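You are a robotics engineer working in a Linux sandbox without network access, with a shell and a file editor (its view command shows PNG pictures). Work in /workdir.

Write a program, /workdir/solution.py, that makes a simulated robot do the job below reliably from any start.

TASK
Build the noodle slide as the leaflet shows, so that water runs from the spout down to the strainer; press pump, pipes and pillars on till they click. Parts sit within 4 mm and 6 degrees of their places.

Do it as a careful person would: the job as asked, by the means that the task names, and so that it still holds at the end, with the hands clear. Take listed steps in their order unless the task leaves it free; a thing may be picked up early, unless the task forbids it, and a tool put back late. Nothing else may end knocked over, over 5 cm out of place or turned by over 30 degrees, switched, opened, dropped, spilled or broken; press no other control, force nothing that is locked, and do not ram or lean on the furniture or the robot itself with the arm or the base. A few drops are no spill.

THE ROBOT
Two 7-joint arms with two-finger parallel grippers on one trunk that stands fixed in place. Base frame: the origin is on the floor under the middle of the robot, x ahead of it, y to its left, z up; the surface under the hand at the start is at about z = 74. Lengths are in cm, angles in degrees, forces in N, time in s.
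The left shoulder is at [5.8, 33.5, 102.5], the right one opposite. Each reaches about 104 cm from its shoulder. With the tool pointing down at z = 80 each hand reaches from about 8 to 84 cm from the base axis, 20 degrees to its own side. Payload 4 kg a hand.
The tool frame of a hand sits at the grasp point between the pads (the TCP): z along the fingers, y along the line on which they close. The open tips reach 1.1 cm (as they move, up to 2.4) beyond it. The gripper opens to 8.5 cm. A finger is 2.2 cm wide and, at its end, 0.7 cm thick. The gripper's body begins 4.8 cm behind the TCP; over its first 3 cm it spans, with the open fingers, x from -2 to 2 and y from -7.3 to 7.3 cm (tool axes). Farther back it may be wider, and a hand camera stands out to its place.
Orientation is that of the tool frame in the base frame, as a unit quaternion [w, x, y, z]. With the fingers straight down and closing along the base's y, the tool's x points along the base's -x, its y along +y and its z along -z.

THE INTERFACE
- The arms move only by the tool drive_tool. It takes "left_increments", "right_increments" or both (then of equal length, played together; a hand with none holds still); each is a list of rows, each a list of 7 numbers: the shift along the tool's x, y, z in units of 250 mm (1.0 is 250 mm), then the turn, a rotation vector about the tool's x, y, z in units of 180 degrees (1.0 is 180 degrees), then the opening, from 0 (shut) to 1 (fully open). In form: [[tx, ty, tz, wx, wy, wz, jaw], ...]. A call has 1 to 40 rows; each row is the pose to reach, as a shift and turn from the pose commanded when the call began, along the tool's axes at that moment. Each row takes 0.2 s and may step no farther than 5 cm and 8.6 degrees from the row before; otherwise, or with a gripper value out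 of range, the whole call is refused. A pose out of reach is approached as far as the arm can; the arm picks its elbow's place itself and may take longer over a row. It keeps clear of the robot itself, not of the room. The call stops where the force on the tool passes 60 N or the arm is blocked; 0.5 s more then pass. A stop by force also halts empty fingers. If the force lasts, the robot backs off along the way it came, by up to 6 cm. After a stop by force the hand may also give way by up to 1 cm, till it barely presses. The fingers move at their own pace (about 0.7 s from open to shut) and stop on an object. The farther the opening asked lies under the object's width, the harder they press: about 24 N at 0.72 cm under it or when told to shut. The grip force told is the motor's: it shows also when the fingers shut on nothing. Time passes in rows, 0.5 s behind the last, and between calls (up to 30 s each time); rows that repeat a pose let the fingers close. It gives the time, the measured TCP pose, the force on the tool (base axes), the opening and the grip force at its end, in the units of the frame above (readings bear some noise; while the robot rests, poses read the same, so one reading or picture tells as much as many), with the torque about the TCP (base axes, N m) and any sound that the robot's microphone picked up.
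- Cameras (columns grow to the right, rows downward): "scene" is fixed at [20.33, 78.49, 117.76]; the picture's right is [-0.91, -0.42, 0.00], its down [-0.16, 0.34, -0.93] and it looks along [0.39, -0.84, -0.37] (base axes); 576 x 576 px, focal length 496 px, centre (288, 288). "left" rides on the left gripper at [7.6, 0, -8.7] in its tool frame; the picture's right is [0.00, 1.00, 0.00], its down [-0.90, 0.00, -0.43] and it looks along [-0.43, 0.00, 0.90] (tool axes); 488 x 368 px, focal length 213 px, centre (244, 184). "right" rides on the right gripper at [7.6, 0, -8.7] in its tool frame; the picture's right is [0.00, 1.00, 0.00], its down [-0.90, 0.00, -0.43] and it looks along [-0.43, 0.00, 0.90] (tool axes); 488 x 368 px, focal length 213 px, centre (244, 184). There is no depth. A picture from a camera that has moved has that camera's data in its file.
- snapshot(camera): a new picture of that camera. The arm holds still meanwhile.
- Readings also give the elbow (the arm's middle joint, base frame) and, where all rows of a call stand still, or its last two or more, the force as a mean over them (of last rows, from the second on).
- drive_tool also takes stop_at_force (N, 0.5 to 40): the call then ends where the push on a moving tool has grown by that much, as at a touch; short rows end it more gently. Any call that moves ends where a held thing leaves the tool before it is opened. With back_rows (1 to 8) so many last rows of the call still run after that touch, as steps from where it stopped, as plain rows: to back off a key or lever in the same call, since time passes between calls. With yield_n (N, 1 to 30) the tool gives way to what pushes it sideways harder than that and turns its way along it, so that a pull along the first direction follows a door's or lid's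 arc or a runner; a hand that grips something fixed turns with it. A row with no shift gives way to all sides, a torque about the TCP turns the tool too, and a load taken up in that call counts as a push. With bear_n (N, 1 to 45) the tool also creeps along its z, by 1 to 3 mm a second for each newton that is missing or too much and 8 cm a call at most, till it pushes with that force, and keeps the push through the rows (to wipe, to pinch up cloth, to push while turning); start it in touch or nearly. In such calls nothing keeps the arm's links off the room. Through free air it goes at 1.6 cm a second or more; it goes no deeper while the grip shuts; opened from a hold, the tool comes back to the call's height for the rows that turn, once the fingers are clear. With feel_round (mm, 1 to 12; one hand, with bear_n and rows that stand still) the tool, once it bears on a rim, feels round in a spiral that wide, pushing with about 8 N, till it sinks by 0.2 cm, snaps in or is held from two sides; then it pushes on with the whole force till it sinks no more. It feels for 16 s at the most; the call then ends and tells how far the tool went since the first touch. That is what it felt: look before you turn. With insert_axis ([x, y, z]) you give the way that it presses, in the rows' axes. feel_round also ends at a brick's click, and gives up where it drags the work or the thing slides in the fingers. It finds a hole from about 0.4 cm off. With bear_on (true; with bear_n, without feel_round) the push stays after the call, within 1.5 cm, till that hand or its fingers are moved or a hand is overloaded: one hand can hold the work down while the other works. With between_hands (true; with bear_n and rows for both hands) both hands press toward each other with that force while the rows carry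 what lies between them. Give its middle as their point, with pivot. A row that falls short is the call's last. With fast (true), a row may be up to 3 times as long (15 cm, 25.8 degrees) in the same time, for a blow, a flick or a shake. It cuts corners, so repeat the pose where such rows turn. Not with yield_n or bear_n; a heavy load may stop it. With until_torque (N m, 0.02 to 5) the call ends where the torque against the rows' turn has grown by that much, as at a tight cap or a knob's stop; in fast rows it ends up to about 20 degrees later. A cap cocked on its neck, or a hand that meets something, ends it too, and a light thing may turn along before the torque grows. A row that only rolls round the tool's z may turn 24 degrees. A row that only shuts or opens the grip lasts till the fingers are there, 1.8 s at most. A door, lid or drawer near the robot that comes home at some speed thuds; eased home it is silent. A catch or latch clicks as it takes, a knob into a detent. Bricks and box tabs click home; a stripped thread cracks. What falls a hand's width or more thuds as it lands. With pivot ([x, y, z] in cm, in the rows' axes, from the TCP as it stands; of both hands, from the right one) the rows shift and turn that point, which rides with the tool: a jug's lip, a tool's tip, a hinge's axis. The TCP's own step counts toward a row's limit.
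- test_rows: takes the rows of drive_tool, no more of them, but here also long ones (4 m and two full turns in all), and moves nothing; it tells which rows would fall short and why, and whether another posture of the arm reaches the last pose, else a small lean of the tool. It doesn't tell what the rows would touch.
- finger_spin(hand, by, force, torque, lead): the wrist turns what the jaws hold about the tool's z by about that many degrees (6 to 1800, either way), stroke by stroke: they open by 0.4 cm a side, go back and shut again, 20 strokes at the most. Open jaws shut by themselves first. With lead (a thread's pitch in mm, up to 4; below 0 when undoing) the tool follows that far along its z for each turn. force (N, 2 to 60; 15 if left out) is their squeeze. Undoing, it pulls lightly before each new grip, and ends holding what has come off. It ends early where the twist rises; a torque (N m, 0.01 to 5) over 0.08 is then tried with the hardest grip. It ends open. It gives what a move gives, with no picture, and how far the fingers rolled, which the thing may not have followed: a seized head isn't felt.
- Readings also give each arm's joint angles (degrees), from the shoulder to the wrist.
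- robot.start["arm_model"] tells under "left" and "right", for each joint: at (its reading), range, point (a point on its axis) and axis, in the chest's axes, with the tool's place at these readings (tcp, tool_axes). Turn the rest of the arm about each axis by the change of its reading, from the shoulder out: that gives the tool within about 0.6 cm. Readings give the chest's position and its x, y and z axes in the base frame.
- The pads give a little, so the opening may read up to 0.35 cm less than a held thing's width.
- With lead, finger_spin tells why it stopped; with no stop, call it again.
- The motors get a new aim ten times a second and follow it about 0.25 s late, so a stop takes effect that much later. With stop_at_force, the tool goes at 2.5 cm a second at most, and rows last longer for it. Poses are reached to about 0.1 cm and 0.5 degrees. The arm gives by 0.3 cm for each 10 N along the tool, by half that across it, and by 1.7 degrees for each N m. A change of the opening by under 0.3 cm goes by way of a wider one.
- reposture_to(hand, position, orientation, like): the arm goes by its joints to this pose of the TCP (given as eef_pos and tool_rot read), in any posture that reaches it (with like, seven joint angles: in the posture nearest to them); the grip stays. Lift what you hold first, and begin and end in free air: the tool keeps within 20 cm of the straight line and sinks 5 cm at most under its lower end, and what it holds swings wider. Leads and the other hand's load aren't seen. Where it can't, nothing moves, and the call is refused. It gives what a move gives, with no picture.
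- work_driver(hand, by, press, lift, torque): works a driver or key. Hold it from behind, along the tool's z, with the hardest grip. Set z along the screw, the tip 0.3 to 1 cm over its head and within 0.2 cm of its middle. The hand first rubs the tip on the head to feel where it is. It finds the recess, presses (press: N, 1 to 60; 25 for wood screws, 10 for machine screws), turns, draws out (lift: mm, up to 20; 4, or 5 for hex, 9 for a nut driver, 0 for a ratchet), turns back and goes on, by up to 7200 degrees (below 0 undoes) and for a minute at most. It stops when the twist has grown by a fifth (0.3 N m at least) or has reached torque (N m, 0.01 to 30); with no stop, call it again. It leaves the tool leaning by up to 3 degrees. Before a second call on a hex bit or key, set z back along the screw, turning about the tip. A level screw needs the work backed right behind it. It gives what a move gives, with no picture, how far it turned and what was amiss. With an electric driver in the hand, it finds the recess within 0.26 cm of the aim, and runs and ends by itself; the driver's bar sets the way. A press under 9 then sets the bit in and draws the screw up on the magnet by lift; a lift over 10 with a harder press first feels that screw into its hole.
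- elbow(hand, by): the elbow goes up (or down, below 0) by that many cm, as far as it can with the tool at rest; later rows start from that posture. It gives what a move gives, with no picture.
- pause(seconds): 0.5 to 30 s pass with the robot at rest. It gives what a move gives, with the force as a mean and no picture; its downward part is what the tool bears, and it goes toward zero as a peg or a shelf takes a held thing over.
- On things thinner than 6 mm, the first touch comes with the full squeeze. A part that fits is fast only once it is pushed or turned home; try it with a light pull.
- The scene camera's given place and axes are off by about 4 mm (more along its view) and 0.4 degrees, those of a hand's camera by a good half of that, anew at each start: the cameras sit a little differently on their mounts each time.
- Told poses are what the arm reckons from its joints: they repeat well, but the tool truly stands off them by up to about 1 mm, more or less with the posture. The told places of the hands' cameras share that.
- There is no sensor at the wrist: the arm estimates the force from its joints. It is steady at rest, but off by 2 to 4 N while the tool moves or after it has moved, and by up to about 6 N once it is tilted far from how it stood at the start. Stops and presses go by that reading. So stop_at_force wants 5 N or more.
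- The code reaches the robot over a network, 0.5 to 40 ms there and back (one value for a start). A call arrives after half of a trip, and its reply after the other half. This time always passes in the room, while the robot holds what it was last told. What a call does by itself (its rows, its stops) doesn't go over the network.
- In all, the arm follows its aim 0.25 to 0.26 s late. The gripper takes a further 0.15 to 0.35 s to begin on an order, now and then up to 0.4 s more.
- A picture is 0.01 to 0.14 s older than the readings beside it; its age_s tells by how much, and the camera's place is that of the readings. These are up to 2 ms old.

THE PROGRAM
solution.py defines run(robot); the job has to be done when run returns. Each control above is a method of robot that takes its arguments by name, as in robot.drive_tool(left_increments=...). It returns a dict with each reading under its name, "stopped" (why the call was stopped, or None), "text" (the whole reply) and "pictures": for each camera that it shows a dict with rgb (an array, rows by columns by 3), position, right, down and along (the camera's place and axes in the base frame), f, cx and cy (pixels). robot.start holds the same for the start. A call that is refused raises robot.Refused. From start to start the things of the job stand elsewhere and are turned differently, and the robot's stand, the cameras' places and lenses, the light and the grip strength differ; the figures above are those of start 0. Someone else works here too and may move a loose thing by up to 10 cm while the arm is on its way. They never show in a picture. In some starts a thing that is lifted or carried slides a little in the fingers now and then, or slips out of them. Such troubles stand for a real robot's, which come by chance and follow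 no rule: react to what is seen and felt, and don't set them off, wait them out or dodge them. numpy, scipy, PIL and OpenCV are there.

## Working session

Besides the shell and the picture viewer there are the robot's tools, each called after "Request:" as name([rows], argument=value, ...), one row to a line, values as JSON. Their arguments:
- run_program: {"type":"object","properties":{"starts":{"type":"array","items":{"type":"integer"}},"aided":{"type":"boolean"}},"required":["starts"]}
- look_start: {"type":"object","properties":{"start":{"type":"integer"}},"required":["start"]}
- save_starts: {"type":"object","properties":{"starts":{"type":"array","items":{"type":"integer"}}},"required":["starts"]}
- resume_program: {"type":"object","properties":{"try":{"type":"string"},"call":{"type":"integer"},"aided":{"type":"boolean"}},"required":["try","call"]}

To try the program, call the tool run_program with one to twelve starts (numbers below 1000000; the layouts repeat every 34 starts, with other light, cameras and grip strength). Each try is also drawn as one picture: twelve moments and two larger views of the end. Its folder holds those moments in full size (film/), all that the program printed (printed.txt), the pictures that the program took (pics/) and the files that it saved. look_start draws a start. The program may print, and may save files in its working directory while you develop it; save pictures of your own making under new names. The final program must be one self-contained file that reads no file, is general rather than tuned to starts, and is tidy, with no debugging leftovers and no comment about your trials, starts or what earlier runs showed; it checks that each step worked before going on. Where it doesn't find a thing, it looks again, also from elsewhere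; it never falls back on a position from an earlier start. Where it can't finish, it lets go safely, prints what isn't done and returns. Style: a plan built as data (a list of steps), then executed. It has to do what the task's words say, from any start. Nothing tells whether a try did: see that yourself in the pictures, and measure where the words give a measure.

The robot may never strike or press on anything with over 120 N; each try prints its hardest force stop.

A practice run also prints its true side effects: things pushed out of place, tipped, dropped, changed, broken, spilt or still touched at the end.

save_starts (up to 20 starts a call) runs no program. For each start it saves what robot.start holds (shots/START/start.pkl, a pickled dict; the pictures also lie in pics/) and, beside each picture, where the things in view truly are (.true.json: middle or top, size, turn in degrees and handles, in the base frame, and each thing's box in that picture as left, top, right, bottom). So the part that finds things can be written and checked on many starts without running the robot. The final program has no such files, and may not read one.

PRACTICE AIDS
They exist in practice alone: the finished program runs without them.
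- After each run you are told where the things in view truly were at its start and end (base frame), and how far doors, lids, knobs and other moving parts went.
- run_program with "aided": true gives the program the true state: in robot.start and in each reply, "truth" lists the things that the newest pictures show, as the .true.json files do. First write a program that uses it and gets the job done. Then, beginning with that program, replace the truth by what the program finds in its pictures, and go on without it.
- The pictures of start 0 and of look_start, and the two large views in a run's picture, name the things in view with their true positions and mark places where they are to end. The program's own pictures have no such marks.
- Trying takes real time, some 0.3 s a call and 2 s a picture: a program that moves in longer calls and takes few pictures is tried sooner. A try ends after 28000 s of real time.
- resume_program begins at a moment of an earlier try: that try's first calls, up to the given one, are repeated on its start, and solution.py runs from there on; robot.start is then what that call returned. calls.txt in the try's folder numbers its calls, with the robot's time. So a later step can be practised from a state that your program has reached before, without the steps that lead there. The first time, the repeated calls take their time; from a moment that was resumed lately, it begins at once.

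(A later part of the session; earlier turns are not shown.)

```bash
cd /workdir && cat dev/p1*.py dev/p2*.py dev/p3*.py
```

```text
"""Builds the noodle slide in the order of its leaflet.

Every part is known as a small mesh. The hand cameras find the parts by fitting these meshes to
their pictures, a planner chooses hand, grip and path by reach and clearance, and each step of
PLAN is checked by feel and by sight before the next one begins. Lengths in cm, angles in degrees.
"""
import itertools
from collections import namedtuple

import cv2
import numpy as np
from scipy.spatial import cKDTree
from scipy.spatial.transform import Rotation

# ---------------------------------------------------------------- poses (4 x 4 matrices)

UP = np.array([0.0, 0.0, 1.0])


def shift(x=0.0, y=0.0, z=0.0):
    pose = np.eye(4)
    pose[:3, 3] = x, y, z
    return pose


def turn(x=0.0, y=0.0, z=0.0):
    """The turn by a rotation vector."""
    pose = np.eye(4)
    pose[:3, :3] = cv2.Rodrigues(np.radians([x, y, z], dtype=float))[0]
    return pose


def twist(v):
    return shift(*v[:3]) @ turn(*v[3:6])


def inverse(pose):
    back = np.eye(4)
    back[:3, :3] = pose[:3, :3].T
    back[:3, 3] = -pose[:3, 3] @ pose[:3, :3]
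    return back


def apply(pose, points):
    return np.asarray(points, float) @ pose[:3, :3].T + pose[:3, 3]


def rotation_vector(pose):
    return Rotation.from_matrix(pose[:3, :3]).as_rotvec(degrees=True)


def turned_about(pose, point, vector):
    return shift(*point) @ turn(*vector) @ shift(*-np.asarray(point)) @ pose


def heading(pose):
    return np.degrees(np.arctan2(pose[1, 0] - pose[0, 1], pose[0, 0] + pose[1, 1]))


def lean(pose):
    return np.degrees(np.arccos(np.clip(pose[2, 2], -1, 1)))


def distance(a, b):
    return np.linalg.norm(a[:3, 3] - b[:3, 3])


def wrapped(angle, period=360.0):
    return (angle + period / 2) % period - period / 2


def unit(v):
    return v / (np.linalg.norm(v, axis=-1, keepdims=True) + 1e-12)


def lattice(xs, ys, pitch, z):
    """Points on a level grid between the given bounds."""
    x, y = np.meshgrid(np.arange(xs[0], xs[1] + 1e-6, pitch), np.arange(ys[0], ys[1] + 1e-6, pitch))
    return np.stack([x.ravel(), y.ravel(), np.full(x.size, z)], 1)


# ---------------------------------------------------------------- meshes

DARK, WHITE, RED, YELLOW, BLUE, CYAN, GREEN, LIME, BROWN, TAN, PALE = range(11)


def lathe(profile, colour, sides=24, arc=360.0, start=0.0):
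    """Triangles swept by a profile of (radius, height) that runs outward, up and inward."""
    angles = np.radians(start + np.linspace(0, arc, sides + 1))
    rings = np.array([[(r * np.cos(a), r * np.sin(a), z) for a in angles] for r, z in profile])
    a, b, c, d = rings[:-1, :-1], rings[:-1, 1:], rings[1:, 1:], rings[1:, :-1]
    triangles = np.stack([np.stack([a, b, c], 2), np.stack([a, c, d], 2)], 2).reshape(-1, 3, 3)
    return triangles, np.repeat(np.broadcast_to(colour, len(profile) - 1), 2 * sides)


def square(profile, colour):
    """The same with a square section; the profile gives half widths."""
    return lathe([(r * np.sqrt(2), z) for r, z in profile], colour, 4, start=45)


def block(low, high, colour):
    triangles, colours = square([(0, 0), (0.5, 0), (0.5, 1), (0, 1)], colour)
    return (triangles + (0.5, 0.5, 0)) * np.subtract(high, low) + low, colours


def moved(pose, piece):
    return apply(pose, piece[0]), piece[1]


class Mesh:
    """Coloured triangles, the edges between them and a cloud of points on them."""

    def __init__(self, *pieces):
        corners = np.concatenate([p[0] for p in pieces])
        normals = np.cross(corners[:, 1] - corners[:, 0], corners[:, 2] - corners[:, 0])
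        areas = np.linalg.norm(normals, axis=1) / 2
        real = areas > 1e-6
        self.corners, self.normals = corners[real], unit(normals[real])
        self.colours = np.concatenate([p[1] for p in pieces])[real]
        self.low, self.high = corners.min((0, 1)), corners.max((0, 1))
        self.middle = (self.low + self.high) / 2
        self.radius = np.linalg.norm(corners - self.middle, axis=2).max()

        self.vertices, index = np.unique(self.corners.reshape(-1, 3).round(4) + 0.0, axis=0, return_inverse=True)
        sharing = {}
        for face, triple in enumerate(index.reshape(-1, 3)):
            for pair in itertools.combinations(sorted(triple), 2):
                sharing.setdefault(pair, []).append(face)
        self.ends = self.vertices[np.array(list(sharing))]
        self.sides = np.array([(faces[0], faces[-1]) for faces in sharing.values()])
        first, second = self.sides.T
        self.creases = ((np.sum(self.normals[first] * self.normals[second], 1) < 0.77)
                        | (self.colours[first] != self.colours[second]) | (first == second))

        random = np.random.default_rng(0)
        self.cloud_faces = random.choice(real.sum(), int(min(5 * areas.sum(), 4000)) + 20, p=areas[real] / areas[real].sum())
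        mix = random.dirichlet((1, 1, 1), len(self.cloud_faces))
        self.cloud = np.einsum("nk,nkd->nd", mix, self.corners[self.cloud_faces])
        self.points = np.concatenate([self.cloud, self.vertices])


# ---------------------------------------------------------------- the kit

TABLE = 74.0
FLOOR = 0.6
PEG = 1.0
POSTS = {"red": (-8.5, 1.6), "yellow": (-1.6, -8.5), "blue": (8.5, -1.6), "white": (1.6, 8.5)}
PUMP_PEG = (-4.5, 4.5)
STRAINER_RING = (-9.1, 9.5)
POT_RINGS = ((-2.1, -2.55), (3.5, -0.37))


def pillar_mesh(height, colour):
    shoulder = height - 1.3
    return Mesh(square([(0, 0), (1.58, 0), (1.58, 1.8), (0.98, 1.8), (0.98, shoulder), (0.68, shoulder),
                        (0.68, height - 0.05), (0, height - 0.05)], [colour] * 3 + [TAN] * 2 + [colour] * 2))


def pipe_mesh(height, colour):
    shoulder = height - 1.3
    return Mesh(lathe([(0, 0), (1.35, 0), (1.35, 1.5), (0.9, 2.0), (0.9, shoulder), (0.62, shoulder), (0.62, height),
                       (0.42, height), (0.42, shoulder), (0, shoulder)], [colour] * 7 + [DARK] * 2, 20))


def pump_mesh():
    return Mesh(lathe([(0, 0), (1.82, 0), (1.82, 3.25), (1.6, 3.48), (0.63, 3.48), (0.63, 4.78), (0.42, 4.78),
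                       (0.42, 3.5), (0, 3.5)], [WHITE] * 6 + [DARK] * 2))


def cup_mesh(foot, rim, colour, rim_colour):
    return Mesh(lathe([(0, 0), (foot, 0), (foot, 0.75), (rim, 4), (rim - 0.22, 4), (foot - 0.22, 0.4), (0, 0.4)],
                      [colour] * 3 + [rim_colour] + [colour] * 2, 28))


def chute_mesh():
    """Water runs along +x; the socket stands at the origin."""
    back, wall, mouth, outer, inner = -9.11, -8.81, 9.14, 2.22, 1.97
    trough = [lathe([(0, back), (outer, back), (outer, mouth), (inner, mouth), (inner, wall), (0, wall)],
                    [GREEN, GREEN, LIME, LIME, GREEN], 12, 180, -90),
              block((0, -outer, back), (0.01, outer, wall), GREEN)]
    trough += [block((0, side, wall), (0.01, side + outer - inner, mouth), GREEN) for side in (-outer, inner)]
    return Mesh(*[moved(shift(z=4.1) @ turn(y=94.1), piece) for piece in trough],
                block((-1.95, -1.4, 0), (1.95, 1.4, 1.5), GREEN))


def spout_mesh():
    """The nozzle points along +x; the cap stands at the origin."""
    def tube(a, b):
        way = np.subtract(b, a)
        pose = shift(*a) @ turn(y=np.degrees(np.arctan2(way[0], way[2])))
        return moved(pose, lathe([(0.47, 0), (0.47, np.linalg.norm(way))], PALE, 12))

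    bends = [(1.6, 0, 2.4), (5.0, 0, 2.4), (5.56, 0, 2.16), (5.8, 0, 1.6), (5.8, 0, 0.7)]
    return Mesh(lathe([(0, 0), (1.61, 0), (1.61, 2.8), (1.3, 3.18), (0, 3.18)], GREEN),
                *[tube(a, b) for a, b in zip(bends, bends[1:])])


def mark_pieces():
    """The basin's coloured plates and pegs."""
    plates = [moved(shift(*POSTS[name], FLOOR), square([(1.94, 0), (0.68, 0), (0.68, PEG), (0, PEG)], colour))
              for name, colour in (("red", RED), ("yellow", YELLOW), ("blue", BLUE), ("white", WHITE))]
    return plates + [moved(shift(*PUMP_PEG, FLOOR), lathe([(0.61, 0), (0.61, PEG), (0, PEG)], WHITE, 16))]


def wall_pieces():
    x, y = 14.0, 14.8
    return [block((*low, 0), (*high, 3.55), DARK) for low, high in
            (((-x, -y), (0.4 - x, y)), ((x - 0.4, -y), (x, y)), ((-x, -y), (x, 0.4 - y)), ((-x, y - 0.4), (x, y)))]


def ring_pieces():
    return [moved(shift(*place, FLOOR), lathe([(inner + 0.35, 0), (inner + 0.35, 0.55), (inner, 0.55), (inner, 0)], DARK))
            for place, inner in ((STRAINER_RING, 2.95), (POT_RINGS[0], 2.35), (POT_RINGS[1], 2.35))]


def leaflet_piece(ys, zs, colour):
    return moved(turn(y=27), block((0, ys[0], zs[0]), (0.1, ys[1], zs[1]), colour))


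MARKS = Mesh(*mark_pieces())
BASIN = Mesh(*mark_pieces(), *wall_pieces(), *ring_pieces())
LEAFLET = Mesh(leaflet_piece((-21, 21), (0, 29.7), WHITE))
LEAFLET_PRINT = Mesh(*[leaflet_piece((y - 3, y + 3), (z, z + 4), DARK) for y in range(-16, 17, 8) for z in (11, 20)],
                     *[leaflet_piece(ys, (2, 7.5), DARK) for ys in ((-18, -11), (-6, 2))],
                     *[leaflet_piece((-21, 21), zs, WHITE) for zs in ((0, 1), (8.6, 9.8), (16.5, 19))],
                     *[leaflet_piece(ys, (0, 9), WHITE) for ys in ((-21, -18.5), (-10, -7), (3.5, 5), (19.8, 21))])


class Kind:
    """A sort of part. It looks the same after a turn by period (0: after any turn), and it is
    gripped with the TCP at height over its foot, where it is width wide."""

    def __init__(self, name, mesh, period, height, width):
        self.name, self.mesh, self.period, self.height, self.width = name, mesh, period, height, width

    def alike(self, pose, reference):
        """Of the poses that look like this one, the one nearest to the reference."""
        spin = heading(inverse(pose) @ reference)
        return pose @ turn(z=spin - wrapped(spin, self.period) if self.period else spin)


CHUTE = Kind("chute", chute_mesh(), 360, 3.7, 4.4)
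RED_PILLAR = Kind("red pillar", pillar_mesh(16.8, RED), 90, 13.0, 2.0)
YELLOW_PILLAR = Kind("yellow pillar", pillar_mesh(12.8, YELLOW), 90, 9.0, 2.0)
BLUE_PILLAR = Kind("blue pillar", pillar_mesh(8.8, BLUE), 90, 5.4, 2.0)
WHITE_PILLAR = Kind("white pillar", pillar_mesh(4.8, WHITE), 90, 2.9, 3.2)
POT = Kind("red pot", cup_mesh(2.2, 2.48, RED, RED), 0, 3.5, 4.95)
STRAINER = Kind("strainer", cup_mesh(2.83, 3.87, TAN, PALE), 0, 4.2, 7.75)
SLEEVE = Kind("blue sleeve", Mesh(lathe([(1.9, 0), (2.16, 0), (2.16, 2.8), (1.9, 2.8), (1.9, 0)], CYAN)), 0, 3.0, 4.35)
GREEN_PIPE = Kind("green pipe", pipe_mesh(11.8, GREEN), 0, 8.2, 1.8)
BROWN_PIPE = Kind("brown pipe", pipe_mesh(8.6, BROWN), 0, 5.2, 1.8)
SPOUT = Kind("spout", spout_mesh(), 360, 2.9, 3.2)
PUMP = Kind("pump", pump_mesh(), 0, 3.0, 3.6)

# The easiest to tell come first.
KIT = [CHUTE] * 4 + [POT] * 2 + [RED_PILLAR, YELLOW_PILLAR, SLEEVE, BLUE_PILLAR, BROWN_PIPE, GREEN_PIPE, SPOUT,
                                 STRAINER, PUMP, WHITE_PILLAR]


# ---------------------------------------------------------------- the plan

Step = namedtuple("Step", "text kind place depth clicks")


def at(spot, z=FLOOR, yaw=0.0):
    """A place in the basin's frame."""
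    return shift(*spot, z) @ turn(z=yaw)


# depth is how far the part slides from first touch to its seat.
PLAN = [
    Step("press the pump onto the round peg", PUMP, at(PUMP_PEG), 1.0, True),
    Step("slip the blue sleeve over the pump", SLEEVE, at(PUMP_PEG), 3.5, False),
    Step("set a red pot into the near ring", POT, at(POT_RINGS[0]), 0.6, False),
    Step("set a red pot into the far ring", POT, at(POT_RINGS[1]), 0.6, False),
    Step("set the strainer into the large ring", STRAINER, at(STRAINER_RING), 0.6, False),
    Step("press the green pipe onto the pump", GREEN_PIPE, at(PUMP_PEG, 4.0), 1.3, True),
    Step("press the white pillar onto the white peg", WHITE_PILLAR, at(POSTS["white"]), 1.0, True),
    Step("press the blue pillar onto the blue peg", BLUE_PILLAR, at(POSTS["blue"]), 1.0, True),
    Step("press the yellow pillar onto the yellow peg", YELLOW_PILLAR, at(POSTS["yellow"]), 1.0, True),
    Step("press the red pillar onto the red peg", RED_PILLAR, at(POSTS["red"]), 1.0, True),
    Step("set a chute on the white pillar", CHUTE, at(POSTS["white"], 4.0, 180), 1.3, False),
    Step("set a chute on the blue pillar", CHUTE, at(POSTS["blue"], 8.0, 90), 1.3, False),
    Step("set a chute on the yellow pillar", CHUTE, at(POSTS["yellow"], 12.0, 0), 1.3, False),
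    Step("set a chute on the red pillar", CHUTE, at(POSTS["red"], 16.0, -90), 1.3, False),
    Step("press the brown pipe onto the green pipe", BROWN_PIPE, at(PUMP_PEG, 14.4), 1.3, True),
    Step("set the spout on the brown pipe, over the top chute", SPOUT, at(PUMP_PEG, 21.6, 135), 1.3, False),
]


# ---------------------------------------------------------------- pictures and fitting

def finger_tip(opening):
    """How far the finger tips reach beyond the TCP."""
    return np.sqrt(5.715 ** 2 - (opening / 2 - 0.6) ** 2) - 3.3


def hand_boxes(opening):
    """The hand as boxes (low corner, high corner) in the tool frame; the pads come first."""
    half, tip = opening / 2, finger_tip(opening)
    finger = [((-1.1, half, tip - 3.8), (1.1, half + 0.75, tip)),
              ((-1.15, half + 0.7, tip - 3.8), (1.15, half + 1.45, tip - 0.5)),
              ((-1.6, half + 0.3, tip - 5.6), (1.6, half + 2.0, tip - 3.8)),
              ((-1.0, half + 1.0, tip - 6.0), (1.0, half + 3.6, tip - 4.2)),
              ((-2.0, min(half, 2.0) + 0.1, -9.5), (2.0, half + 1.0, tip - 5.6)),
              ((-1.0, 2.0, -9.5), (1.0, 7.3, tip - 6.0))]
    boxes = [box for low, high in finger for box in ((low, high), ((low[0], -high[1], low[2]), (high[0], -low[1], high[2])))]
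    return np.array(boxes + [((-2.0, -4.3, -9.5), (2.0, 4.3, -4.8)),
                             ((-5.6, -2.0, -11.8), (-3.0, 2.0, -8.0)),
                             ((-3.9, -3.9, -36.0), (3.9, 3.9, -9.4)),
                             ((3.5, -1.6, -12.5), (10.0, 1.6, -8.2)),
                             ((3.5, -4.6, -19.0), (8.0, 4.6, -12.8))])


class Picture:
    """A hand camera's picture with the pose and the opening that the hand had."""

    def __init__(self, shot, tool, opening, mount):
        self.rgb = np.asarray(shot["rgb"], np.float32)
        self.height, self.width = self.rgb.shape[:2]
        self.focal, self.centre = shot["f"], np.array([shot["cx"], shot["cy"]]) - 0.5
        self.told = np.eye(4)
        self.told[:3] = np.transpose([shot[key] for key in ("right", "down", "along", "position")])
        self.told[:3, :3] = Rotation.from_matrix(self.told[:3, :3]).as_matrix()
        self.tool, self.opening, self.mount = tool, opening, mount
        red, green, blue = cv2.split(cv2.GaussianBlur(self.rgb, (0, 0), 0.6))
        self.tones = cv2.merge([(red + green + blue) / 3, 1.3 * (red - green), (red + green) / 2 - blue])
        self.free = self.unblocked()

    @property
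    def pose(self):
        return self.told @ twist(self.mount)

    def pixels(self, points):
        """Where points given in the camera's frame show."""
        return points[..., :2] / np.maximum(points[..., 2:], 0.5) * self.focal + self.centre
< truncated lines 337-418 >
...e-3)
    strength = peaks[pick] * here[pick] ** 2 / (here[pick] ** 2 + 18 ** 2)
    return points, normals, np.sum(pixels * normals, 1) + np.clip(offsets, -reach - 1, reach + 1), strength


def fit(mesh, pictures, views_of, spread, reaches=(4, 2.5, 1.5), others=(), start=None):
    """Finds the numbers x for which the mesh, seen from views_of(x), lies on the pictures' edges.

    spread tells how far from zero each number is expected. Returns x and the share of the
    mesh's edges that the pictures confirm.
    """
    spread = np.asarray(spread, float)
    x = np.zeros(len(spread)) if start is None else np.array(start, float)
    support = 0.0
    for reach in reaches:
        matches = [edge_matches(picture, mesh, view, reach, [(m, inverse(picture.pose) @ pose) for m, pose in others])
                   for picture, view in zip(pictures, views_of(x))]
        strength = np.concatenate([match[3] for match in matches])
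        if len(strength) < 12:
            return x, 0.0

        def misses(x):
            return np.concatenate([np.sum(picture.pixels(apply(view, points)) * normals, 1) - found for picture, view,
                                   (points, normals, found, _) in zip(pictures, views_of(x), matches)])

        miss = misses(x)
        slopes = np.transpose([(misses(x + step) - miss) * 100 for step in np.diag(spread / 100)])
        for scale in (0.6 * reach, 0.4 * reach, 0.3 * reach, 0.3 * reach):
            weighted = slopes.T * strength / (1 + (miss / scale) ** 2) / (4 * scale ** 2)
            step = np.linalg.solve(weighted @ slopes + np.eye(len(x)), -weighted @ miss - x / spread)
            x, miss = x + step * spread, miss + slopes @ step
        support = np.mean(strength * np.exp(-(miss / 1.2) ** 2))
    return x, support


# ---------------------------------------------------------------- the hand's shape

CAMERA = shift(7.57, 0, -8.69) @ turn(y=-25.52) @ turn(z=90)
FULLY_OPEN = 8.5


def finger_tip(opening):
    """How far the finger tips reach beyond the TCP."""
    return np.sqrt(5.715 ** 2 - (opening / 2 - 0.6) ** 2) - 3.3


def finger_boxes(opening):
    """Both fingers as boxes (low corner, high corner) in the tool frame."""
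    half, tip = opening / 2, finger_tip(opening)
    finger = [((-1.1, half, tip - 3.8), (1.1, half + 0.75, tip)),
              ((-1.15, half + 0.7, tip - 3.8), (1.15, half + 1.3, tip - 0.6)),
              ((-1.6, half + 0.3, tip - 5.6), (1.6, half + 2.0, tip - 3.8)),
              ((-1.0, half + 1.0, tip - 6.0), (1.0, half + 3.4, tip - 4.2)),
              ((-2.0, min(half, 2.0) + 0.1, -9.5), (2.0, half + 1.0, tip - 5.6)),
              ((-1.0, 2.0, -9.5), (1.0, 7.3, tip - 6.0))]
    mirrored = [((low[0], -high[1], low[2]), (high[0], -low[1], high[2])) for low, high in finger]
    return np.array(finger + mirrored + [((-2.0, -4.3, -9.5), (2.0, 4.3, -4.8))])


def hand_boxes(opening):
    """The fingers, the wrist and the cameras on it."""
    return np.concatenate([finger_boxes(opening), [((-5.6, -2.0, -11.8), (-3.0, 2.0, -8.0)),
                                                   ((-3.9, -3.9, -36.0), (3.9, 3.9, -9.4)),
                                                   ((3.5, -1.6, -12.5), (10.0, 1.6, -8.2)),
                                                   ((3.5, -4.6, -19.0), (8.0, 4.6, -12.8))]])


# ---------------------------------------------------------------- pictures

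WOOD_TINT = np.array([1.0, 0.92, 0.73])
ANY = (-9, -8, 400, 401)

# Hue, saturation and value of each colour, each as: none, full, full, none.
SHADES = {
    DARK: (ANY, (-1, 0, 0.5, 0.8), (-1, 0, 0.35, 0.6)),
    WHITE: (ANY, (-1, 0, 0.13, 0.25), (0.35, 0.55, 2, 3)),
    RED: ((-30, -15, 14, 24), (0.25, 0.45, 2, 3), (0.04, 0.1, 2, 3)),
    YELLOW: ((30, 37, 57, 64), (0.42, 0.62, 2, 3), (0.15, 0.3, 2, 3)),
    BLUE: ((195, 208, 235, 255), (0.15, 0.35, 2, 3), (0.12, 0.25, 2, 3)),
    CYAN: ((172, 186, 208, 218), (0.2, 0.4, 2, 3), (0.12, 0.25, 2, 3)),
    GREEN: ((62, 78, 130, 155), (0.15, 0.35, 2, 3), (0.04, 0.1, 2, 3)),
    LIME: ((50, 60, 85, 105), (0.06, 0.16, 0.7, 0.9), (0.15, 0.3, 2, 3)),
    BROWN: ((12, 22, 34, 40), (0.35, 0.5, 2, 3), (0.08, 0.16, 2, 3)),
    TAN: ((30, 36, 50, 58), (0.28, 0.42, 0.7, 0.85), (0.15, 0.3, 2, 3)),
    PALE: ((28, 35, 58, 68), (0.05, 0.15, 0.6, 0.75), (0.3, 0.45, 2, 3)),
}


class Picture:
    """A hand camera's picture. mount is the camera's error of place; it is shared and refined later."""

    def __init__(self, shot, opening, mount, gains=None):
        self.rgb = np.asarray(shot["rgb"], np.float32)
        self.height, self.width = self.rgb.shape[:2]
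        self.focal, self.centre = shot["f"], np.array([shot["cx"], shot["cy"]]) - 0.5
        self.told = np.eye(4)
        self.told[:3] = np.transpose([shot[key] for key in ("right", "down", "along", "position")])
        self.told[:3, :3] = Rotation.from_matrix(self.told[:3, :3]).as_matrix()
        self.tool, self.mount = self.told @ inverse(CAMERA), mount
        fingers = [list(itertools.product(*zip(*box))) for box in finger_boxes(opening)]
        self.free = 1 - self.covered(apply(self.tool, fingers))
        self.free[[0, 1, -2, -1]] = self.free[:, [0, 1, -2, -1]] = 0
        self.gains = self.table_gains() if gains is None else gains

        balanced = cv2.GaussianBlur(self.rgb, (0, 0), 0.6) * self.gains
        red, green, blue = cv2.split(balanced)
        self.tones = cv2.merge([(red + green + blue) / 3, 1.3 * (red - green), (red + green) / 2 - blue])
        hue, saturation, value = cv2.split(cv2.cvtColor(balanced / 255, cv2.COLOR_RGB2HSV))
        channels = wrapped(hue - 120) + 120, saturation, value
        self.shades = np.float32([np.prod([np.interp(c, band, (0, 1, 1, 0)) for c, band in zip(channels, SHADES[colour])], 0)
                                  for colour in sorted(SHADES)])
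        ground = cv2.morphologyEx(self.tones[..., 0], cv2.MORPH_OPEN, np.ones((19, 19), np.uint8))
        self.shades[PALE] *= np.interp(self.tones[..., 0] / (ground + 1), (1.05, 1.2), (0, 1))
        self.glare = np.float32(np.interp(value, (0.84, 0.95), (0, 0.55)) * (saturation < 0.4))

    @property
    def pose(self):
        return self.told @ twist(self.mount)

    def pixels(self, points):
        """Where points given in the camera's frame show."""
        return points[..., :2] / np.maximum(points[..., 2:], 0.5) * self.focal + self.centre

    def project(self, points):
        return self.pixels(apply(inverse(self.pose), points))

    def covered(self, bodies):
        """The pixels behind convex bodies, each given by its corners."""
        mask = np.zeros((self.height, self.width), np.uint8)
        for corners in bodies:
            cv2.fillConvexPoly(mask, cv2.convexHull(self.project(corners).round().astype(np.int32)), 1)
        return cv2.dilate(mask, np.ones((3, 3), np.uint8))

    def table_gains(self):
        """The white balance that gives the table its known tint."""
        pixels = self.project(lattice((40, 75), (-50, 40), 1.0, TABLE))
        colours = self.sample(self.rgb, pixels[self.shows(pixels)])
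        colours = colours[(colours.min(1) > 90) & (colours.max(1) < 252)]
        gains = WOOD_TINT / np.median(colours / colours[:, 1:2], 0)
        return np.float32(gains / gains[1])

    def sample(self, image, pixels):
        flat = pixels.reshape(-1, 2).astype(np.float32)
        padded = np.resize(flat, (-(-len(flat) // 1024) * 1024, 2)).reshape(-1, 1024, 2)
        values = cv2.remap(image, padded, None, cv2.INTER_LINEAR).reshape(-1, *image.shape[2:])
        return values[:len(flat)].reshape(pixels.shape[:-1] + image.shape[2:])

    def cells(self, pixels):
        """Rows and columns; what lies outside the picture falls on its border."""
        return (np.clip(pixels[..., 1] + 0.5, 0, self.height - 1).astype(int),
                np.clip(pixels[..., 0] + 0.5, 0, self.width - 1).astype(int))

    def shows(self, pixels):
        return self.free[self.cells(pixels)] > 0

    def shade(self, colours, pixels):
        """How well each pixel matches its colour, from 0 to 1."""
        return self.shades[(colours, *self.cells(pixels))]


def first_hits(rays, corners):
    """For rays from the origin: the multiple of each that first meets a triangle, and which."""
    a, b, c = corners.transpose(1, 0, 2)
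    edges = np.stack([np.cross(b, c), np.cross(c, a), np.cross(a, b)]).astype(np.float32)
    shares = rays.astype(np.float32) @ edges.transpose(0, 2, 1)
    within = (shares.min(0) >= 0) | (shares.max(0) <= 0)
    with np.errstate(divide="ignore", invalid="ignore"):
        depths = np.sum(a * edges[0], 1).astype(np.float32) / shares.sum(0)
    depths = np.where(within & (depths > 0), depths, np.inf)
    return depths.min(1), depths.argmin(1)


def unhidden(points, solids):
    """Which points no solid hides; points and the solids' poses are in the camera's frame."""
    seen = points[:, 2] > 2
    ranges = np.linalg.norm(points, axis=1)
    for mesh, view in solids:
        middle = apply(view, mesh.middle)
        near = seen & (np.linalg.norm(np.cross(points, middle), axis=1) < mesh.radius * ranges)
        if near.any():
            depths = first_hits(points[near], apply(view, mesh.corners))[0]
            seen[near] = depths > 1 - 0.15 / ranges[near]
    return seen


def in_view(picture, solids):
    back = inverse(picture.pose)
    return [(mesh, back @ pose) for mesh, pose in solids]


# ---------------------------------------------------------------- fitting meshes to edges

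def outline(picture, mesh, view, others=(), spacing=3.0):
    """Points on the mesh's visible edges, their normals in the picture, and the colours behind and
    before each along its normal (-1 for the background)."""
    eye = inverse(view)[:3, 3]
    facing = np.sum((eye - mesh.corners[:, 0]) * mesh.normals, 1)[mesh.sides] > 0
    drawn = np.flatnonzero((facing[:, 0] != facing[:, 1]) | (mesh.creases & facing.any(1)))
    drawn = drawn[(apply(view, mesh.ends[drawn])[..., 2] > 2).all(1)]
    pixels = picture.pixels(apply(view, mesh.ends[drawn]))
    spans = pixels[:, 1] - pixels[:, 0]
    normals = unit(spans[:, ::-1] * (1, -1))
    colours = np.full((len(drawn), 2), -1)
    for faces, faced in zip(mesh.sides[drawn].T, facing[drawn].T):
        before = np.sum((picture.pixels(apply(view, mesh.corners[faces].mean(1))) - pixels[:, 0]) * normals, 1) > 0
        colours[faced, before[faced].astype(int)] = mesh.colours[faces[faced]]

    marks = np.concatenate([[0], np.cumsum(np.minimum(np.linalg.norm(spans, axis=1), 600))])
    along = np.arange(spacing / 2, marks[-1], spacing)
    edge = np.searchsorted(marks, along) - 1
    share = ((along - marks[edge]) / np.diff(marks)[edge])[:, None]
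    points = mesh.ends[drawn[edge], 0] * (1 - share) + mesh.ends[drawn[edge], 1] * share
    seen = np.flatnonzero(picture.shows(picture.pixels(apply(view, points))))
    seen = seen[unhidden(apply(view, points[seen]), [(mesh, view), *others])]
    return points[seen], normals[edge[seen]], colours[edge[seen]]


def edge_matches(picture, mesh, view, reach, others=()):
    """For points on the mesh's edges: the nearest fitting edge in the picture, and its strength (0 to 1)."""
    points, normals, colours = outline(picture, mesh, view, others)
    if not len(points):
        return points, normals, np.zeros(0), np.zeros(0)
    pixels = picture.pixels(apply(view, points))
    steps = np.arange(-reach - 1.25, reach + 1.3, 0.5)
    lines = pixels[:, None] + steps[:, None] * normals[:, None]
    beside = normals[:, None, ::-1] * (1, -1)
    tones = sum(picture.sample(picture.tones, lines + k * beside) for k in (-1, 0, 1)) / 3
    slopes = np.linalg.norm(tones[:, 3:] - tones[:, :-3], axis=2)
    before, here, after = slopes[:, :-2], slopes[:, 1:-1], slopes[:, 2:]
    places = steps[1:-4] + 0.75
    spots = pixels[:, None] + places[:, None] * normals[:, None]

    agreement = ((here >= before) & (here > after) & picture.shows(spots)).astype(float)
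    for own, way in zip(colours.T, (-2.0, 2.0)):
        shade = picture.shade(np.where(own < 0, colours.max(1), own)[:, None], spots + way * normals[:, None])
        agreement *= np.where(own[:, None] < 0, 1 - 0.6 * shade, 0.4 + 0.6 * shade)
    merit = agreement * here / (here + 40) * np.exp(-0.7 * (places / reach) ** 2)
    pick = np.arange(len(points)), merit.argmax(1)
    offsets = places[pick[1]] + 0.25 * (before[pick] - after[pick]) / np.minimum(before[pick] - 2 * here[pick] + after[pick], -1e-3)
    strength = agreement[pick] * here[pick] ** 2 / (here[pick] ** 2 + 15 ** 2)
    return points, normals, np.sum(pixels * normals, 1) + np.clip(offsets, -reach - 1, reach + 1), strength


def fit(mesh, pictures, views_of, spread, others=(), reaches=(4, 2.5, 1.5)):
    """Finds the numbers x for which the mesh, seen from views_of(x), lies on the pictures' edges.

    spread tells how far from zero each number is expected. Returns x and the share of the
    mesh's edges that the pictures confirm.
    """
    spread = np.asarray(spread, float)
    x, support = np.zeros(len(spread)), 0.0
    blockers = [in_view(picture, others) for picture in pictures]
    for reach in reaches:
        matches = [edge_matches(picture, mesh, view, reach, blocking)
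                   for picture, view, blocking in zip(pictures, views_of(x), blockers)]
        strength = np.concatenate([match[3] for match in matches])
        if len(strength) < 12:
            return x, 0.0

        def misses(x):
            return np.concatenate([np.sum(picture.pixels(apply(view, points)) * normals, 1) - found for picture, view,
                                   (points, normals, found, _) in zip(pictures, views_of(x), matches)])

        miss = misses(x)
        slopes = np.transpose([(misses(x + step) - miss) * 100 for step in np.diag(spread / 100)])
        for scale in (0.6 * reach, 0.4 * reach, 0.3 * reach, 0.3 * reach):
            weighted = slopes.T * strength / (1 + (miss / scale) ** 2) / (4 * scale ** 2)
            step = np.linalg.solve(weighted @ slopes + np.eye(len(x)), -weighted @ miss - x / spread)
            x, miss = x + step * spread, miss + slopes @ step
        support = np.mean(strength * np.exp(-(miss / 1.2) ** 2))
    return x, support


def fit_with_jumps(mesh, pictures, views_of, spread, jumps, others=()):
    """Like fit, but where it fits clearly better, some of the numbers may have jumped by a few times jumps."""
    x, support = fit(mesh, pictures, views_of, spread, others)
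    for _ in range(2):
        trials = []
        for jump, times in itertools.product(np.diag(jumps)[np.nonzero(jumps)], (-2.5, -1, 1, 2.5)):
            more, agreed = fit(mesh, pictures, lambda more: views_of(x + times * jump + more), spread + jump, others)
            trials.append((agreed, x + times * jump + more))
        agreed, jumped = max(trials, key=lambda trial: trial[0])
        if agreed < support + 0.05:
            break
        x, support = jumped, agreed
    return x, support
```

```bash
cd /workdir && cat dev/p4*.py dev/p5*.py dev/p6*.py
```

```text
# ---------------------------------------------------------------- finding meshes by their colours

def colour_scores(mesh, pictures, maps, poses, count):
    """For each pose: how well the pixels under count points of the mesh match their colours."""
    faces = mesh.cloud_faces[:count]
    points, normals = np.float32(mesh.cloud[:count]), np.float32(mesh.normals[faces])
    colours = mesh.colours[faces]
    worth = np.float32(np.where(colours == TAN, 0.3, 1.0))
    scores, weights = np.zeros(len(poses)), np.full(len(poses), 0.3)
    for picture, (shades, free) in zip(pictures, maps):
        for first in range(0, len(poses), 4000):
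            batch = slice(first, first + 4000)
            views = np.float32(inverse(picture.pose) @ poses[batch])
            turns = views[:, :3, :3].transpose(0, 2, 1)
            eyes = -(turns @ views[:, :3, 3:])[..., 0]
            facing = np.maximum(eyes @ normals.T - np.sum(points * normals, 1), 0) * worth
            cells = picture.cells(picture.pixels(points @ turns + views[:, None, :3, 3]))
            facing *= free[cells] / (facing.sum(1, keepdims=True) + 1e-6)
            scores[batch] += np.sum(facing * shades[(colours, *cells)], 1)
            weights[batch] += facing.sum(1)
    return scores / weights


def contrast_maps(picture, mesh, point, others):
    """The shades less their surroundings' at the mesh's scale, and the pixels that nothing else explains."""
    blur = 1 + 2 * int(2.2 * np.median(mesh.high - mesh.low) * picture.focal
                       / max(np.linalg.norm(point - picture.pose[:3, 3]), 10) / 2)
    taken = picture.covered([apply(pose, other.vertices) for other, pose in others
                             if other.radius < 12 and apply(inverse(picture.pose) @ pose, other.vertices)[:, 2].min() > 1])
    shades = picture.shades.copy()
    for colour in np.unique(mesh.colours):
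        shades[colour] -= 0.9 * cv2.blur(shades[colour] * (1 - taken), (blur, blur))
    return shades, np.float32(picture.free * (1 - taken))


def proposals(mesh, pictures, poses, vary, others, count):
    """The best distinct poses by colour. vary(pose, x) moves a pose by three numbers, 1 being one grid step."""
    maps = [contrast_maps(picture, mesh, poses[:, :3, 3].mean(0), others) for picture in pictures]
    poses = poses[np.argsort(-colour_scores(mesh, pictures, maps, poses, 60))[:800]]
    poses = poses[np.argsort(-colour_scores(mesh, pictures, maps, poses, 300))]
    random = np.random.default_rng(0)
    found = []
    while len(poses) and len(found) < count:
        best = poses[0]
        poses = poses[np.linalg.norm((poses - best)[:, :3] @ (*mesh.middle, 1), axis=1) > 2.5]
        for size in (0.6, 0.3, 0.15):
            near = np.array([best] + [vary(best, x) for x in random.normal(0, size, (50, 3))])
            best = near[colour_scores(mesh, pictures, maps, near, 300).argmax()]
        found.append(best)
    return found


def cover(mesh, pose, pictures, others):
    """How well the mesh's visible surface has its colours, and how many whole views of it that rests on."""
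    points, faces = mesh.cloud[:400], mesh.cloud_faces[:400]
    colours = mesh.colours[faces]
    matched, shown, views = np.zeros(len(SHADES)), np.zeros(len(SHADES)), 0.0
    for picture in pictures:
        view = inverse(picture.pose) @ pose
        seen = apply(view, points)
        facing = np.maximum(-np.sum(unit(seen) * (mesh.normals[faces] @ view[:3, :3].T), 1), 0)
        facing[facing > 0] *= unhidden(seen[facing > 0], [(mesh, view)])
        weights = facing / (facing.sum() + 1e-6) * picture.shows(picture.pixels(seen))
        weights[weights > 0] *= unhidden(seen[weights > 0], in_view(picture, others))
        washed_out = picture.glare[picture.cells(picture.pixels(seen))] * np.isin(colours, (TAN, LIME))
        matched += np.bincount(colours, weights * np.maximum(picture.shade(colours, picture.pixels(seen)), washed_out), len(SHADES))
        shown += np.bincount(colours, weights, len(SHADES))
        views += weights.sum()
    worth = np.sqrt(shown) * (np.arange(len(SHADES)) != DARK) + 1e-9
    return np.exp(np.average(np.log(0.05 + 0.95 * matched / (shown + 1e-9)), weights=worth)), views


def slid(pose, x):
    """The pose moved over the table: along x, along y and round the upright."""
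    return shift(x[0], x[1]) @ turned_about(pose, pose[:3, 3], (0, 0, x[2]))


def fit_on_table(mesh, pose, pictures, others, reaches=(4, 2.5, 1.5), spread=(0.6, 0.6, 10)):
    backs = [inverse(picture.pose) for picture in pictures]
    x, support = fit(mesh, pictures, lambda x: backs @ slid(pose, x), spread, others, reaches)
    return slid(pose, x), support


def placings(rest, places, yaws):
    """The pose rest, turned by each yaw, at each place."""
    poses = np.tile([turn(z=yaw) @ rest for yaw in yaws], (len(places), 1, 1, 1))
    poses[..., :3, 3] += places[:, None]
    return poses.reshape(-1, 4, 4)


# ---------------------------------------------------------------- an arm

HAND_LENGTH, UPPER_ARM, FOREARM = 30.95, 42.08, 31.43
LONGEST_STRETCH = 72.0
DOWN = turn(y=180)


class Setback(Exception):
    """A step didn't go as planned."""


def between(a, b, pitch=4.6, angle=8.0):
    """Evenly spaced poses from just after a to b."""
    vector = rotation_vector(inverse(a) @ b)
    count = int(max(distance(a, b) / pitch, np.linalg.norm(vector) / angle)) + 1
    return [shift(*(b - a)[:3, 3] * k / count) @ a @ turn(*vector * k / count) for k in range(1, count + 1)]


class Arm:
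    def __init__(self, robot, name):
        self.robot, self.name = robot, name
        self.side = 1 if name == "left" else -1
        self.shoulder = np.array([5.8, 33.5 * self.side, 102.5])
        self.note(robot.start)
        self.opening, self.closed = FULLY_OPEN, False
        self.heard = ""
        self.held, self.hold, self.source = None, None, None
        self.mount = np.zeros(6)
        self.gains = Picture(robot.start["pictures"][name], self.width, self.mount).gains

    def note(self, reply):
        position, quaternion, width, joints, force = (np.array(reply[f"{self.name}_{what}"], float) for what in
                                                      ("eef_pos", "tool_rot", "grip_width", "joint angles", "force"))
        self.tool = shift(*position)
        self.tool[:3, :3] = Rotation.from_quat(np.roll(quaternion, -1)).as_matrix()
        self.width, self.roll, self.force = float(np.clip(width, 0, FULLY_OPEN)), joints[6] * self.side, force

    def look(self):
        picture = Picture(self.robot.snapshot(camera=self.name)["pictures"][self.name], self.width, self.mount, self.gains)
        self.tool = picture.tool
        return picture

    def is_empty(self):
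        return not self.held or self.width < self.held.kind.width - 0.7

    def posture(self, pose):
        """With the elbow up: the stretch from shoulder to wrist, the wrist's bend and its roll."""
        way = pose[:3, 3] - HAND_LENGTH * pose[:3, 2] - self.shoulder
        stretch, way = np.linalg.norm(way), unit(way)
        along = (UPPER_ARM ** 2 - FOREARM ** 2 + stretch ** 2) / (2 * stretch)
        rise = np.sqrt(max(UPPER_ARM ** 2 - along ** 2, 0)) * unit(UP - way[2] * way)
        x, y, z = unit((stretch - along) * way - rise) @ pose[:3, :3]
        return stretch, np.degrees(np.arccos(z)), -np.degrees(np.arctan2(y, x))

    def leaned(self, pose):
        """The pose, leaned about the TCP as far as the arm's length asks."""
        axis = unit(np.cross(pose[:3, 2], pose[:3, 3] - self.shoulder))
        for angle in np.arange(0, 45, 0.5):
            trial = turned_about(pose, pose[:3, 3], axis * angle)
            if np.linalg.norm(trial[:3, 3] - HAND_LENGTH * trial[:3, 2] - self.shoulder) <= LONGEST_STRETCH:
                break
        return trial

    def swing(self, a, b):
        """Poses from a to b, turning the way round that the wrist's roll allows."""
        short = heading(b @ inverse(a))
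        ways = []
        for yaw in (short, short - np.copysign(360, short)):
            tilt = rotation_vector(inverse(a) @ turn(z=-yaw) @ b)
            count = int(max(distance(a, b) / 4.4, np.hypot(yaw, np.linalg.norm(tilt)) / 7.5)) + 1
            poses = [shift(*(b - a)[:3, 3] * k) @ turned_about(a, a[:3, 3], (0, 0, yaw * k)) @ turn(*tilt * k)
                     for k in np.linspace(0, 1, count + 1)]
            rolls = [self.roll] + [self.posture(pose)[2] for pose in poses]
            ways.append((max(abs(np.unwrap(rolls, period=360)[-1]), 150) + 0.15 * abs(yaw), poses[1:]))
        return [self.leaned(pose) for pose in min(ways, key=lambda way: way[0])[1]]

    def drive(self, poses, **options):
        """Moves the tool through the poses. Returns why it stopped early, or None."""
        while poses:
            start, rows = self.tool, []
            steps = between(start, poses[0]) + poses[1:]
            poses = steps[:1] + [pose for a, b in zip(steps, steps[1:]) for pose in between(a, b)]
            while poses and len(rows) < 40 and not (rows and np.linalg.norm(rows[-1][3:6]) > 0.9):
                step = inverse(start) @ poses.pop(0)
                rows.append([*(step[:3, 3] / 25).tolist(), *(rotation_vector(step) / 180).tolist(),
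                             0.0 if self.closed else float(self.opening / FULLY_OPEN)])
            reply = self.robot.drive_tool(**{f"{self.name}_increments": rows}, **options)
            self.note(reply)
            self.heard += str(reply.get("heard") or "")
            if reply["stopped"]:
                return str(reply["stopped"])
        return None

    def move(self, poses):
        """A move through free air, which has to arrive."""
        if not poses:
            return
        stopped = self.drive(list(poses))
        if stopped:
            raise Setback(f"the {self.name} hand stopped: {stopped}")
        if distance(self.tool, poses[-1]) > 1.5 or np.linalg.norm(rotation_vector(inverse(self.tool) @ poses[-1])) > 5:
            raise Setback(f"the {self.name} hand fell short of its aim")

    def shut(self):
        self.closed = True
        self.drive([self.tool] * 3)

    def open(self):
        """Back to the opening that the fingers had before they shut."""
        self.closed = False
        self.drive([self.tool] * 3)


def camera_pose(target, yaw, slant, gap):
    """The tool pose from which the camera, gap away, has the target in clear view.

    The tool closes along y turned by yaw. With no slant the target lies straight below the camera.
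    """
    pose = turn(z=yaw) @ turn(y=15 - slant) @ DOWN
    ray = apply(turn(z=yaw) @ turn(y=-slant), -UP)
    return shift(*target - gap * ray - (pose @ CAMERA)[:3, 3]) @ pose


# ---------------------------------------------------------------- what stands where

Match = namedtuple("Match", "quality pose")
SURE = 0.09
TABLE_X, TABLE_Y = (-25, 38), (-54, 52)


def judged(mesh, pose, support, pictures, others):
    share, views = cover(mesh, pose, pictures, others)
    return Match(support * share * views / (views + 0.3), pose)


def matched(mesh, pose, pictures, others):
    """The pose fitted to the pictures by sliding it, and how well it then agrees with them."""
    return judged(mesh, *fit_on_table(mesh, pose, pictures, others), pictures, others)


def best(matches):
    return max(matches, key=lambda match: match.quality)


class Part:
    """pose is None while it isn't known where the part is; step is the step that has seated it."""

    def __init__(self, kind):
        self.kind, self.pose, self.step = kind, None, None


class Scene:
    def __init__(self):
        self.basin, self.leaflet, self.table = None, None, None
        self.parts = [Part(kind) for kind in KIT]

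    def solids(self, without=None):
        things = [(BASIN, self.basin), (LEAFLET, self.leaflet)] + [(p.kind.mesh, p.pose) for p in self.parts if p is not without]
        return [(mesh, pose) for mesh, pose in things if pose is not None]

    def points(self, without=None):
        return np.float32(np.concatenate([apply(pose, mesh.points) for mesh, pose in self.solids(without)]))

    def loose(self, kind=None):
        return [part for part in self.parts if part.step is None and kind in (None, part.kind)]

    def in_basin(self, points, margin=0.0):
        return (np.abs(apply(inverse(self.basin), points)[..., :2]) < np.add((14.0, 14.8), margin)).all(-1)

    def table_places(self, pitch):
        """Points on the table and on the basin's floor, before the leaflet."""
        places = lattice(self.table[0] + TABLE_X, self.table[1] + TABLE_Y, pitch, TABLE)
        places[self.in_basin(places), 2] += FLOOR
        if self.leaflet is None:
            return places
        behind = apply(inverse(self.leaflet), places)
        return places[(behind[:, 0] < 0) | (np.abs(behind[:, 1]) > 21)]

    def set_basin(self, pose):
        self.basin = pose
        self.table = pose[:3, 3] if self.table is None else self.table
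        for part in self.parts:
            if part.step:
                part.pose = pose @ part.step.place

    def landmarks(self):
        """The basin's marks with the parts that are fast on it, as one mesh, and all that may hide them."""
        fast = [part for part in self.parts if part.step and part.step.clicks]
        mesh = Mesh(*mark_pieces(), *[(apply(p.step.place, p.kind.mesh.corners), p.kind.mesh.colours) for p in fast])
        return mesh, [(other, pose) for other, pose in self.solids() if not any(pose is part.pose for part in fast)]

    def find_basin(self, pictures):
        """Returns whether it was found."""
        mesh = self.landmarks()[0]
        poses = placings(np.eye(4), lattice((35, 85), (-30, 30), 1.0, TABLE), np.arange(-30, 31, 5))
        found = best([matched(mesh, pose, pictures, []) for pose in
                      proposals(mesh, pictures, poses, lambda pose, x: slid(pose, x * (1, 1, 5)), [], 3)])
        if found.quality > SURE:
            self.set_basin(found.pose)
        return found.quality > SURE

    def track_basin(self, pictures):
        """Follows the small shifts that pressing gives the basin. Returns whether it was seen."""
        mesh, others = self.landmarks()
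        backs = [inverse(picture.pose) for picture in pictures]
        x, support = fit_with_jumps(mesh, pictures, lambda x: backs @ slid(self.basin, x), (0.2, 0.2, 0.3), (0.4, 0.4, 0), others)
        if support > 0.18:
            self.set_basin(slid(self.basin, x))
        return support > 0.18

    def calibrate(self, arms, pictures):
        """Fits both cameras' mounts and the basin's place together."""
        hands = [[arm.mount is picture.mount for arm in arms].index(True) for picture in pictures]

        def views_of(x):
            return [inverse(picture.told @ twist(x[6 * hand:])) @ slid(self.basin, x[12:]) for picture, hand in zip(pictures, hands)]

        x, _ = fit(MARKS, pictures, views_of, ([0.2] * 3 + [0.3] * 3) * 2 + [0.5, 0.5, 1], self.solids()[1:], (5, 3, 2, 1.5))
        arms[0].mount[:], arms[1].mount[:] = x[:6], x[6:12]
        self.set_basin(slid(self.basin, x[12:]))

    def find_leaflet(self, pictures):
        x, y = self.table[:2]
        poses = placings(np.eye(4), lattice((x + 15, x + 38), (y - 20, y + 20), 1.0, TABLE), np.arange(-24, 25, 4))
        self.leaflet = proposals(LEAFLET_PRINT, pictures, poses, lambda pose, x: slid(pose, x * (1, 1, 4)), [], 1)[0]

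    def search(self, part, pictures, places):
        """The best match for the part standing upright at one of the places."""
        kind, others = part.kind, self.solids(part)
        poses = placings(np.eye(4), places[::3], np.arange(0, 180, 15)) if kind is CHUTE else placings(np.eye(4), places, [0])
        spins = {CHUTE: (0, 180), SPOUT: range(0, 360, 24)}.get(kind, (0, 30, 60) if kind.period else (0,))
        return best([matched(kind.mesh, pose @ turn(z=spin), pictures, others) for spin, pose in itertools.product(
            spins, proposals(kind.mesh, pictures, poses, lambda pose, x: slid(pose, x * (1, 1, 12)), others, 4))])

    def find_parts(self, pictures):
        """Confirms the loose parts where they were and searches for the others."""
        for part in self.loose():
            if part.pose is not None:
                found = matched(part.kind.mesh, part.pose, pictures, self.solids(part))
                part.pose = found.pose if found.quality > SURE else None
        places = self.table_places(1.0)
        for part in self.loose():
            if part.pose is None:
                found = self.search(part, pictures, places[~self.in_basin(places, 1)])
                part.pose = found.pose if found.quality > SURE else None

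    def relocate(self, part, picture):
        """Refits a loose part in the picture; where it isn't at its place, searches round about."""
        if part.pose is None:
            return
        found = matched(part.kind.mesh, part.pose, [picture], self.solids(part))
        if found.quality < 2 * SURE:
            places = self.table_places(0.7)
            other = self.search(part, [picture], places[np.linalg.norm(places - part.pose[:3, 3], axis=1) < 13])
            if other.quality > 1.5 * max(found.quality, SURE):
                found = other
        part.pose = part.kind.alike(found.pose, part.pose) if found.quality > 0.7 * SURE else None

    def follow_parts(self, picture):
        """Notices the loose parts in view that have been moved."""
        for part in self.loose():
            if part.pose is not None:
                share, views = cover(part.kind.mesh, part.pose, [picture], self.solids(part))
                if views > 0.5 and share < 0.25:
                    self.relocate(part, picture)

    def measure(self, part, pose, pictures):
        """The part's match near a pose, free in all six ways."""
        mesh, others = part.kind.mesh, self.solids(part)
        backs = [inverse(picture.pose) @ pose for picture in pictures]
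        jumps = (0.4, 0.4, 0.5, 5, 5, 5 * bool(part.kind.period))
        x, support = fit_with_jumps(mesh, pictures, lambda x: backs @ twist(x), (0.15, 0.15, 0.2, 1, 1, 2), jumps, others)
        return judged(mesh, pose @ twist(x), support, pictures, others)
```

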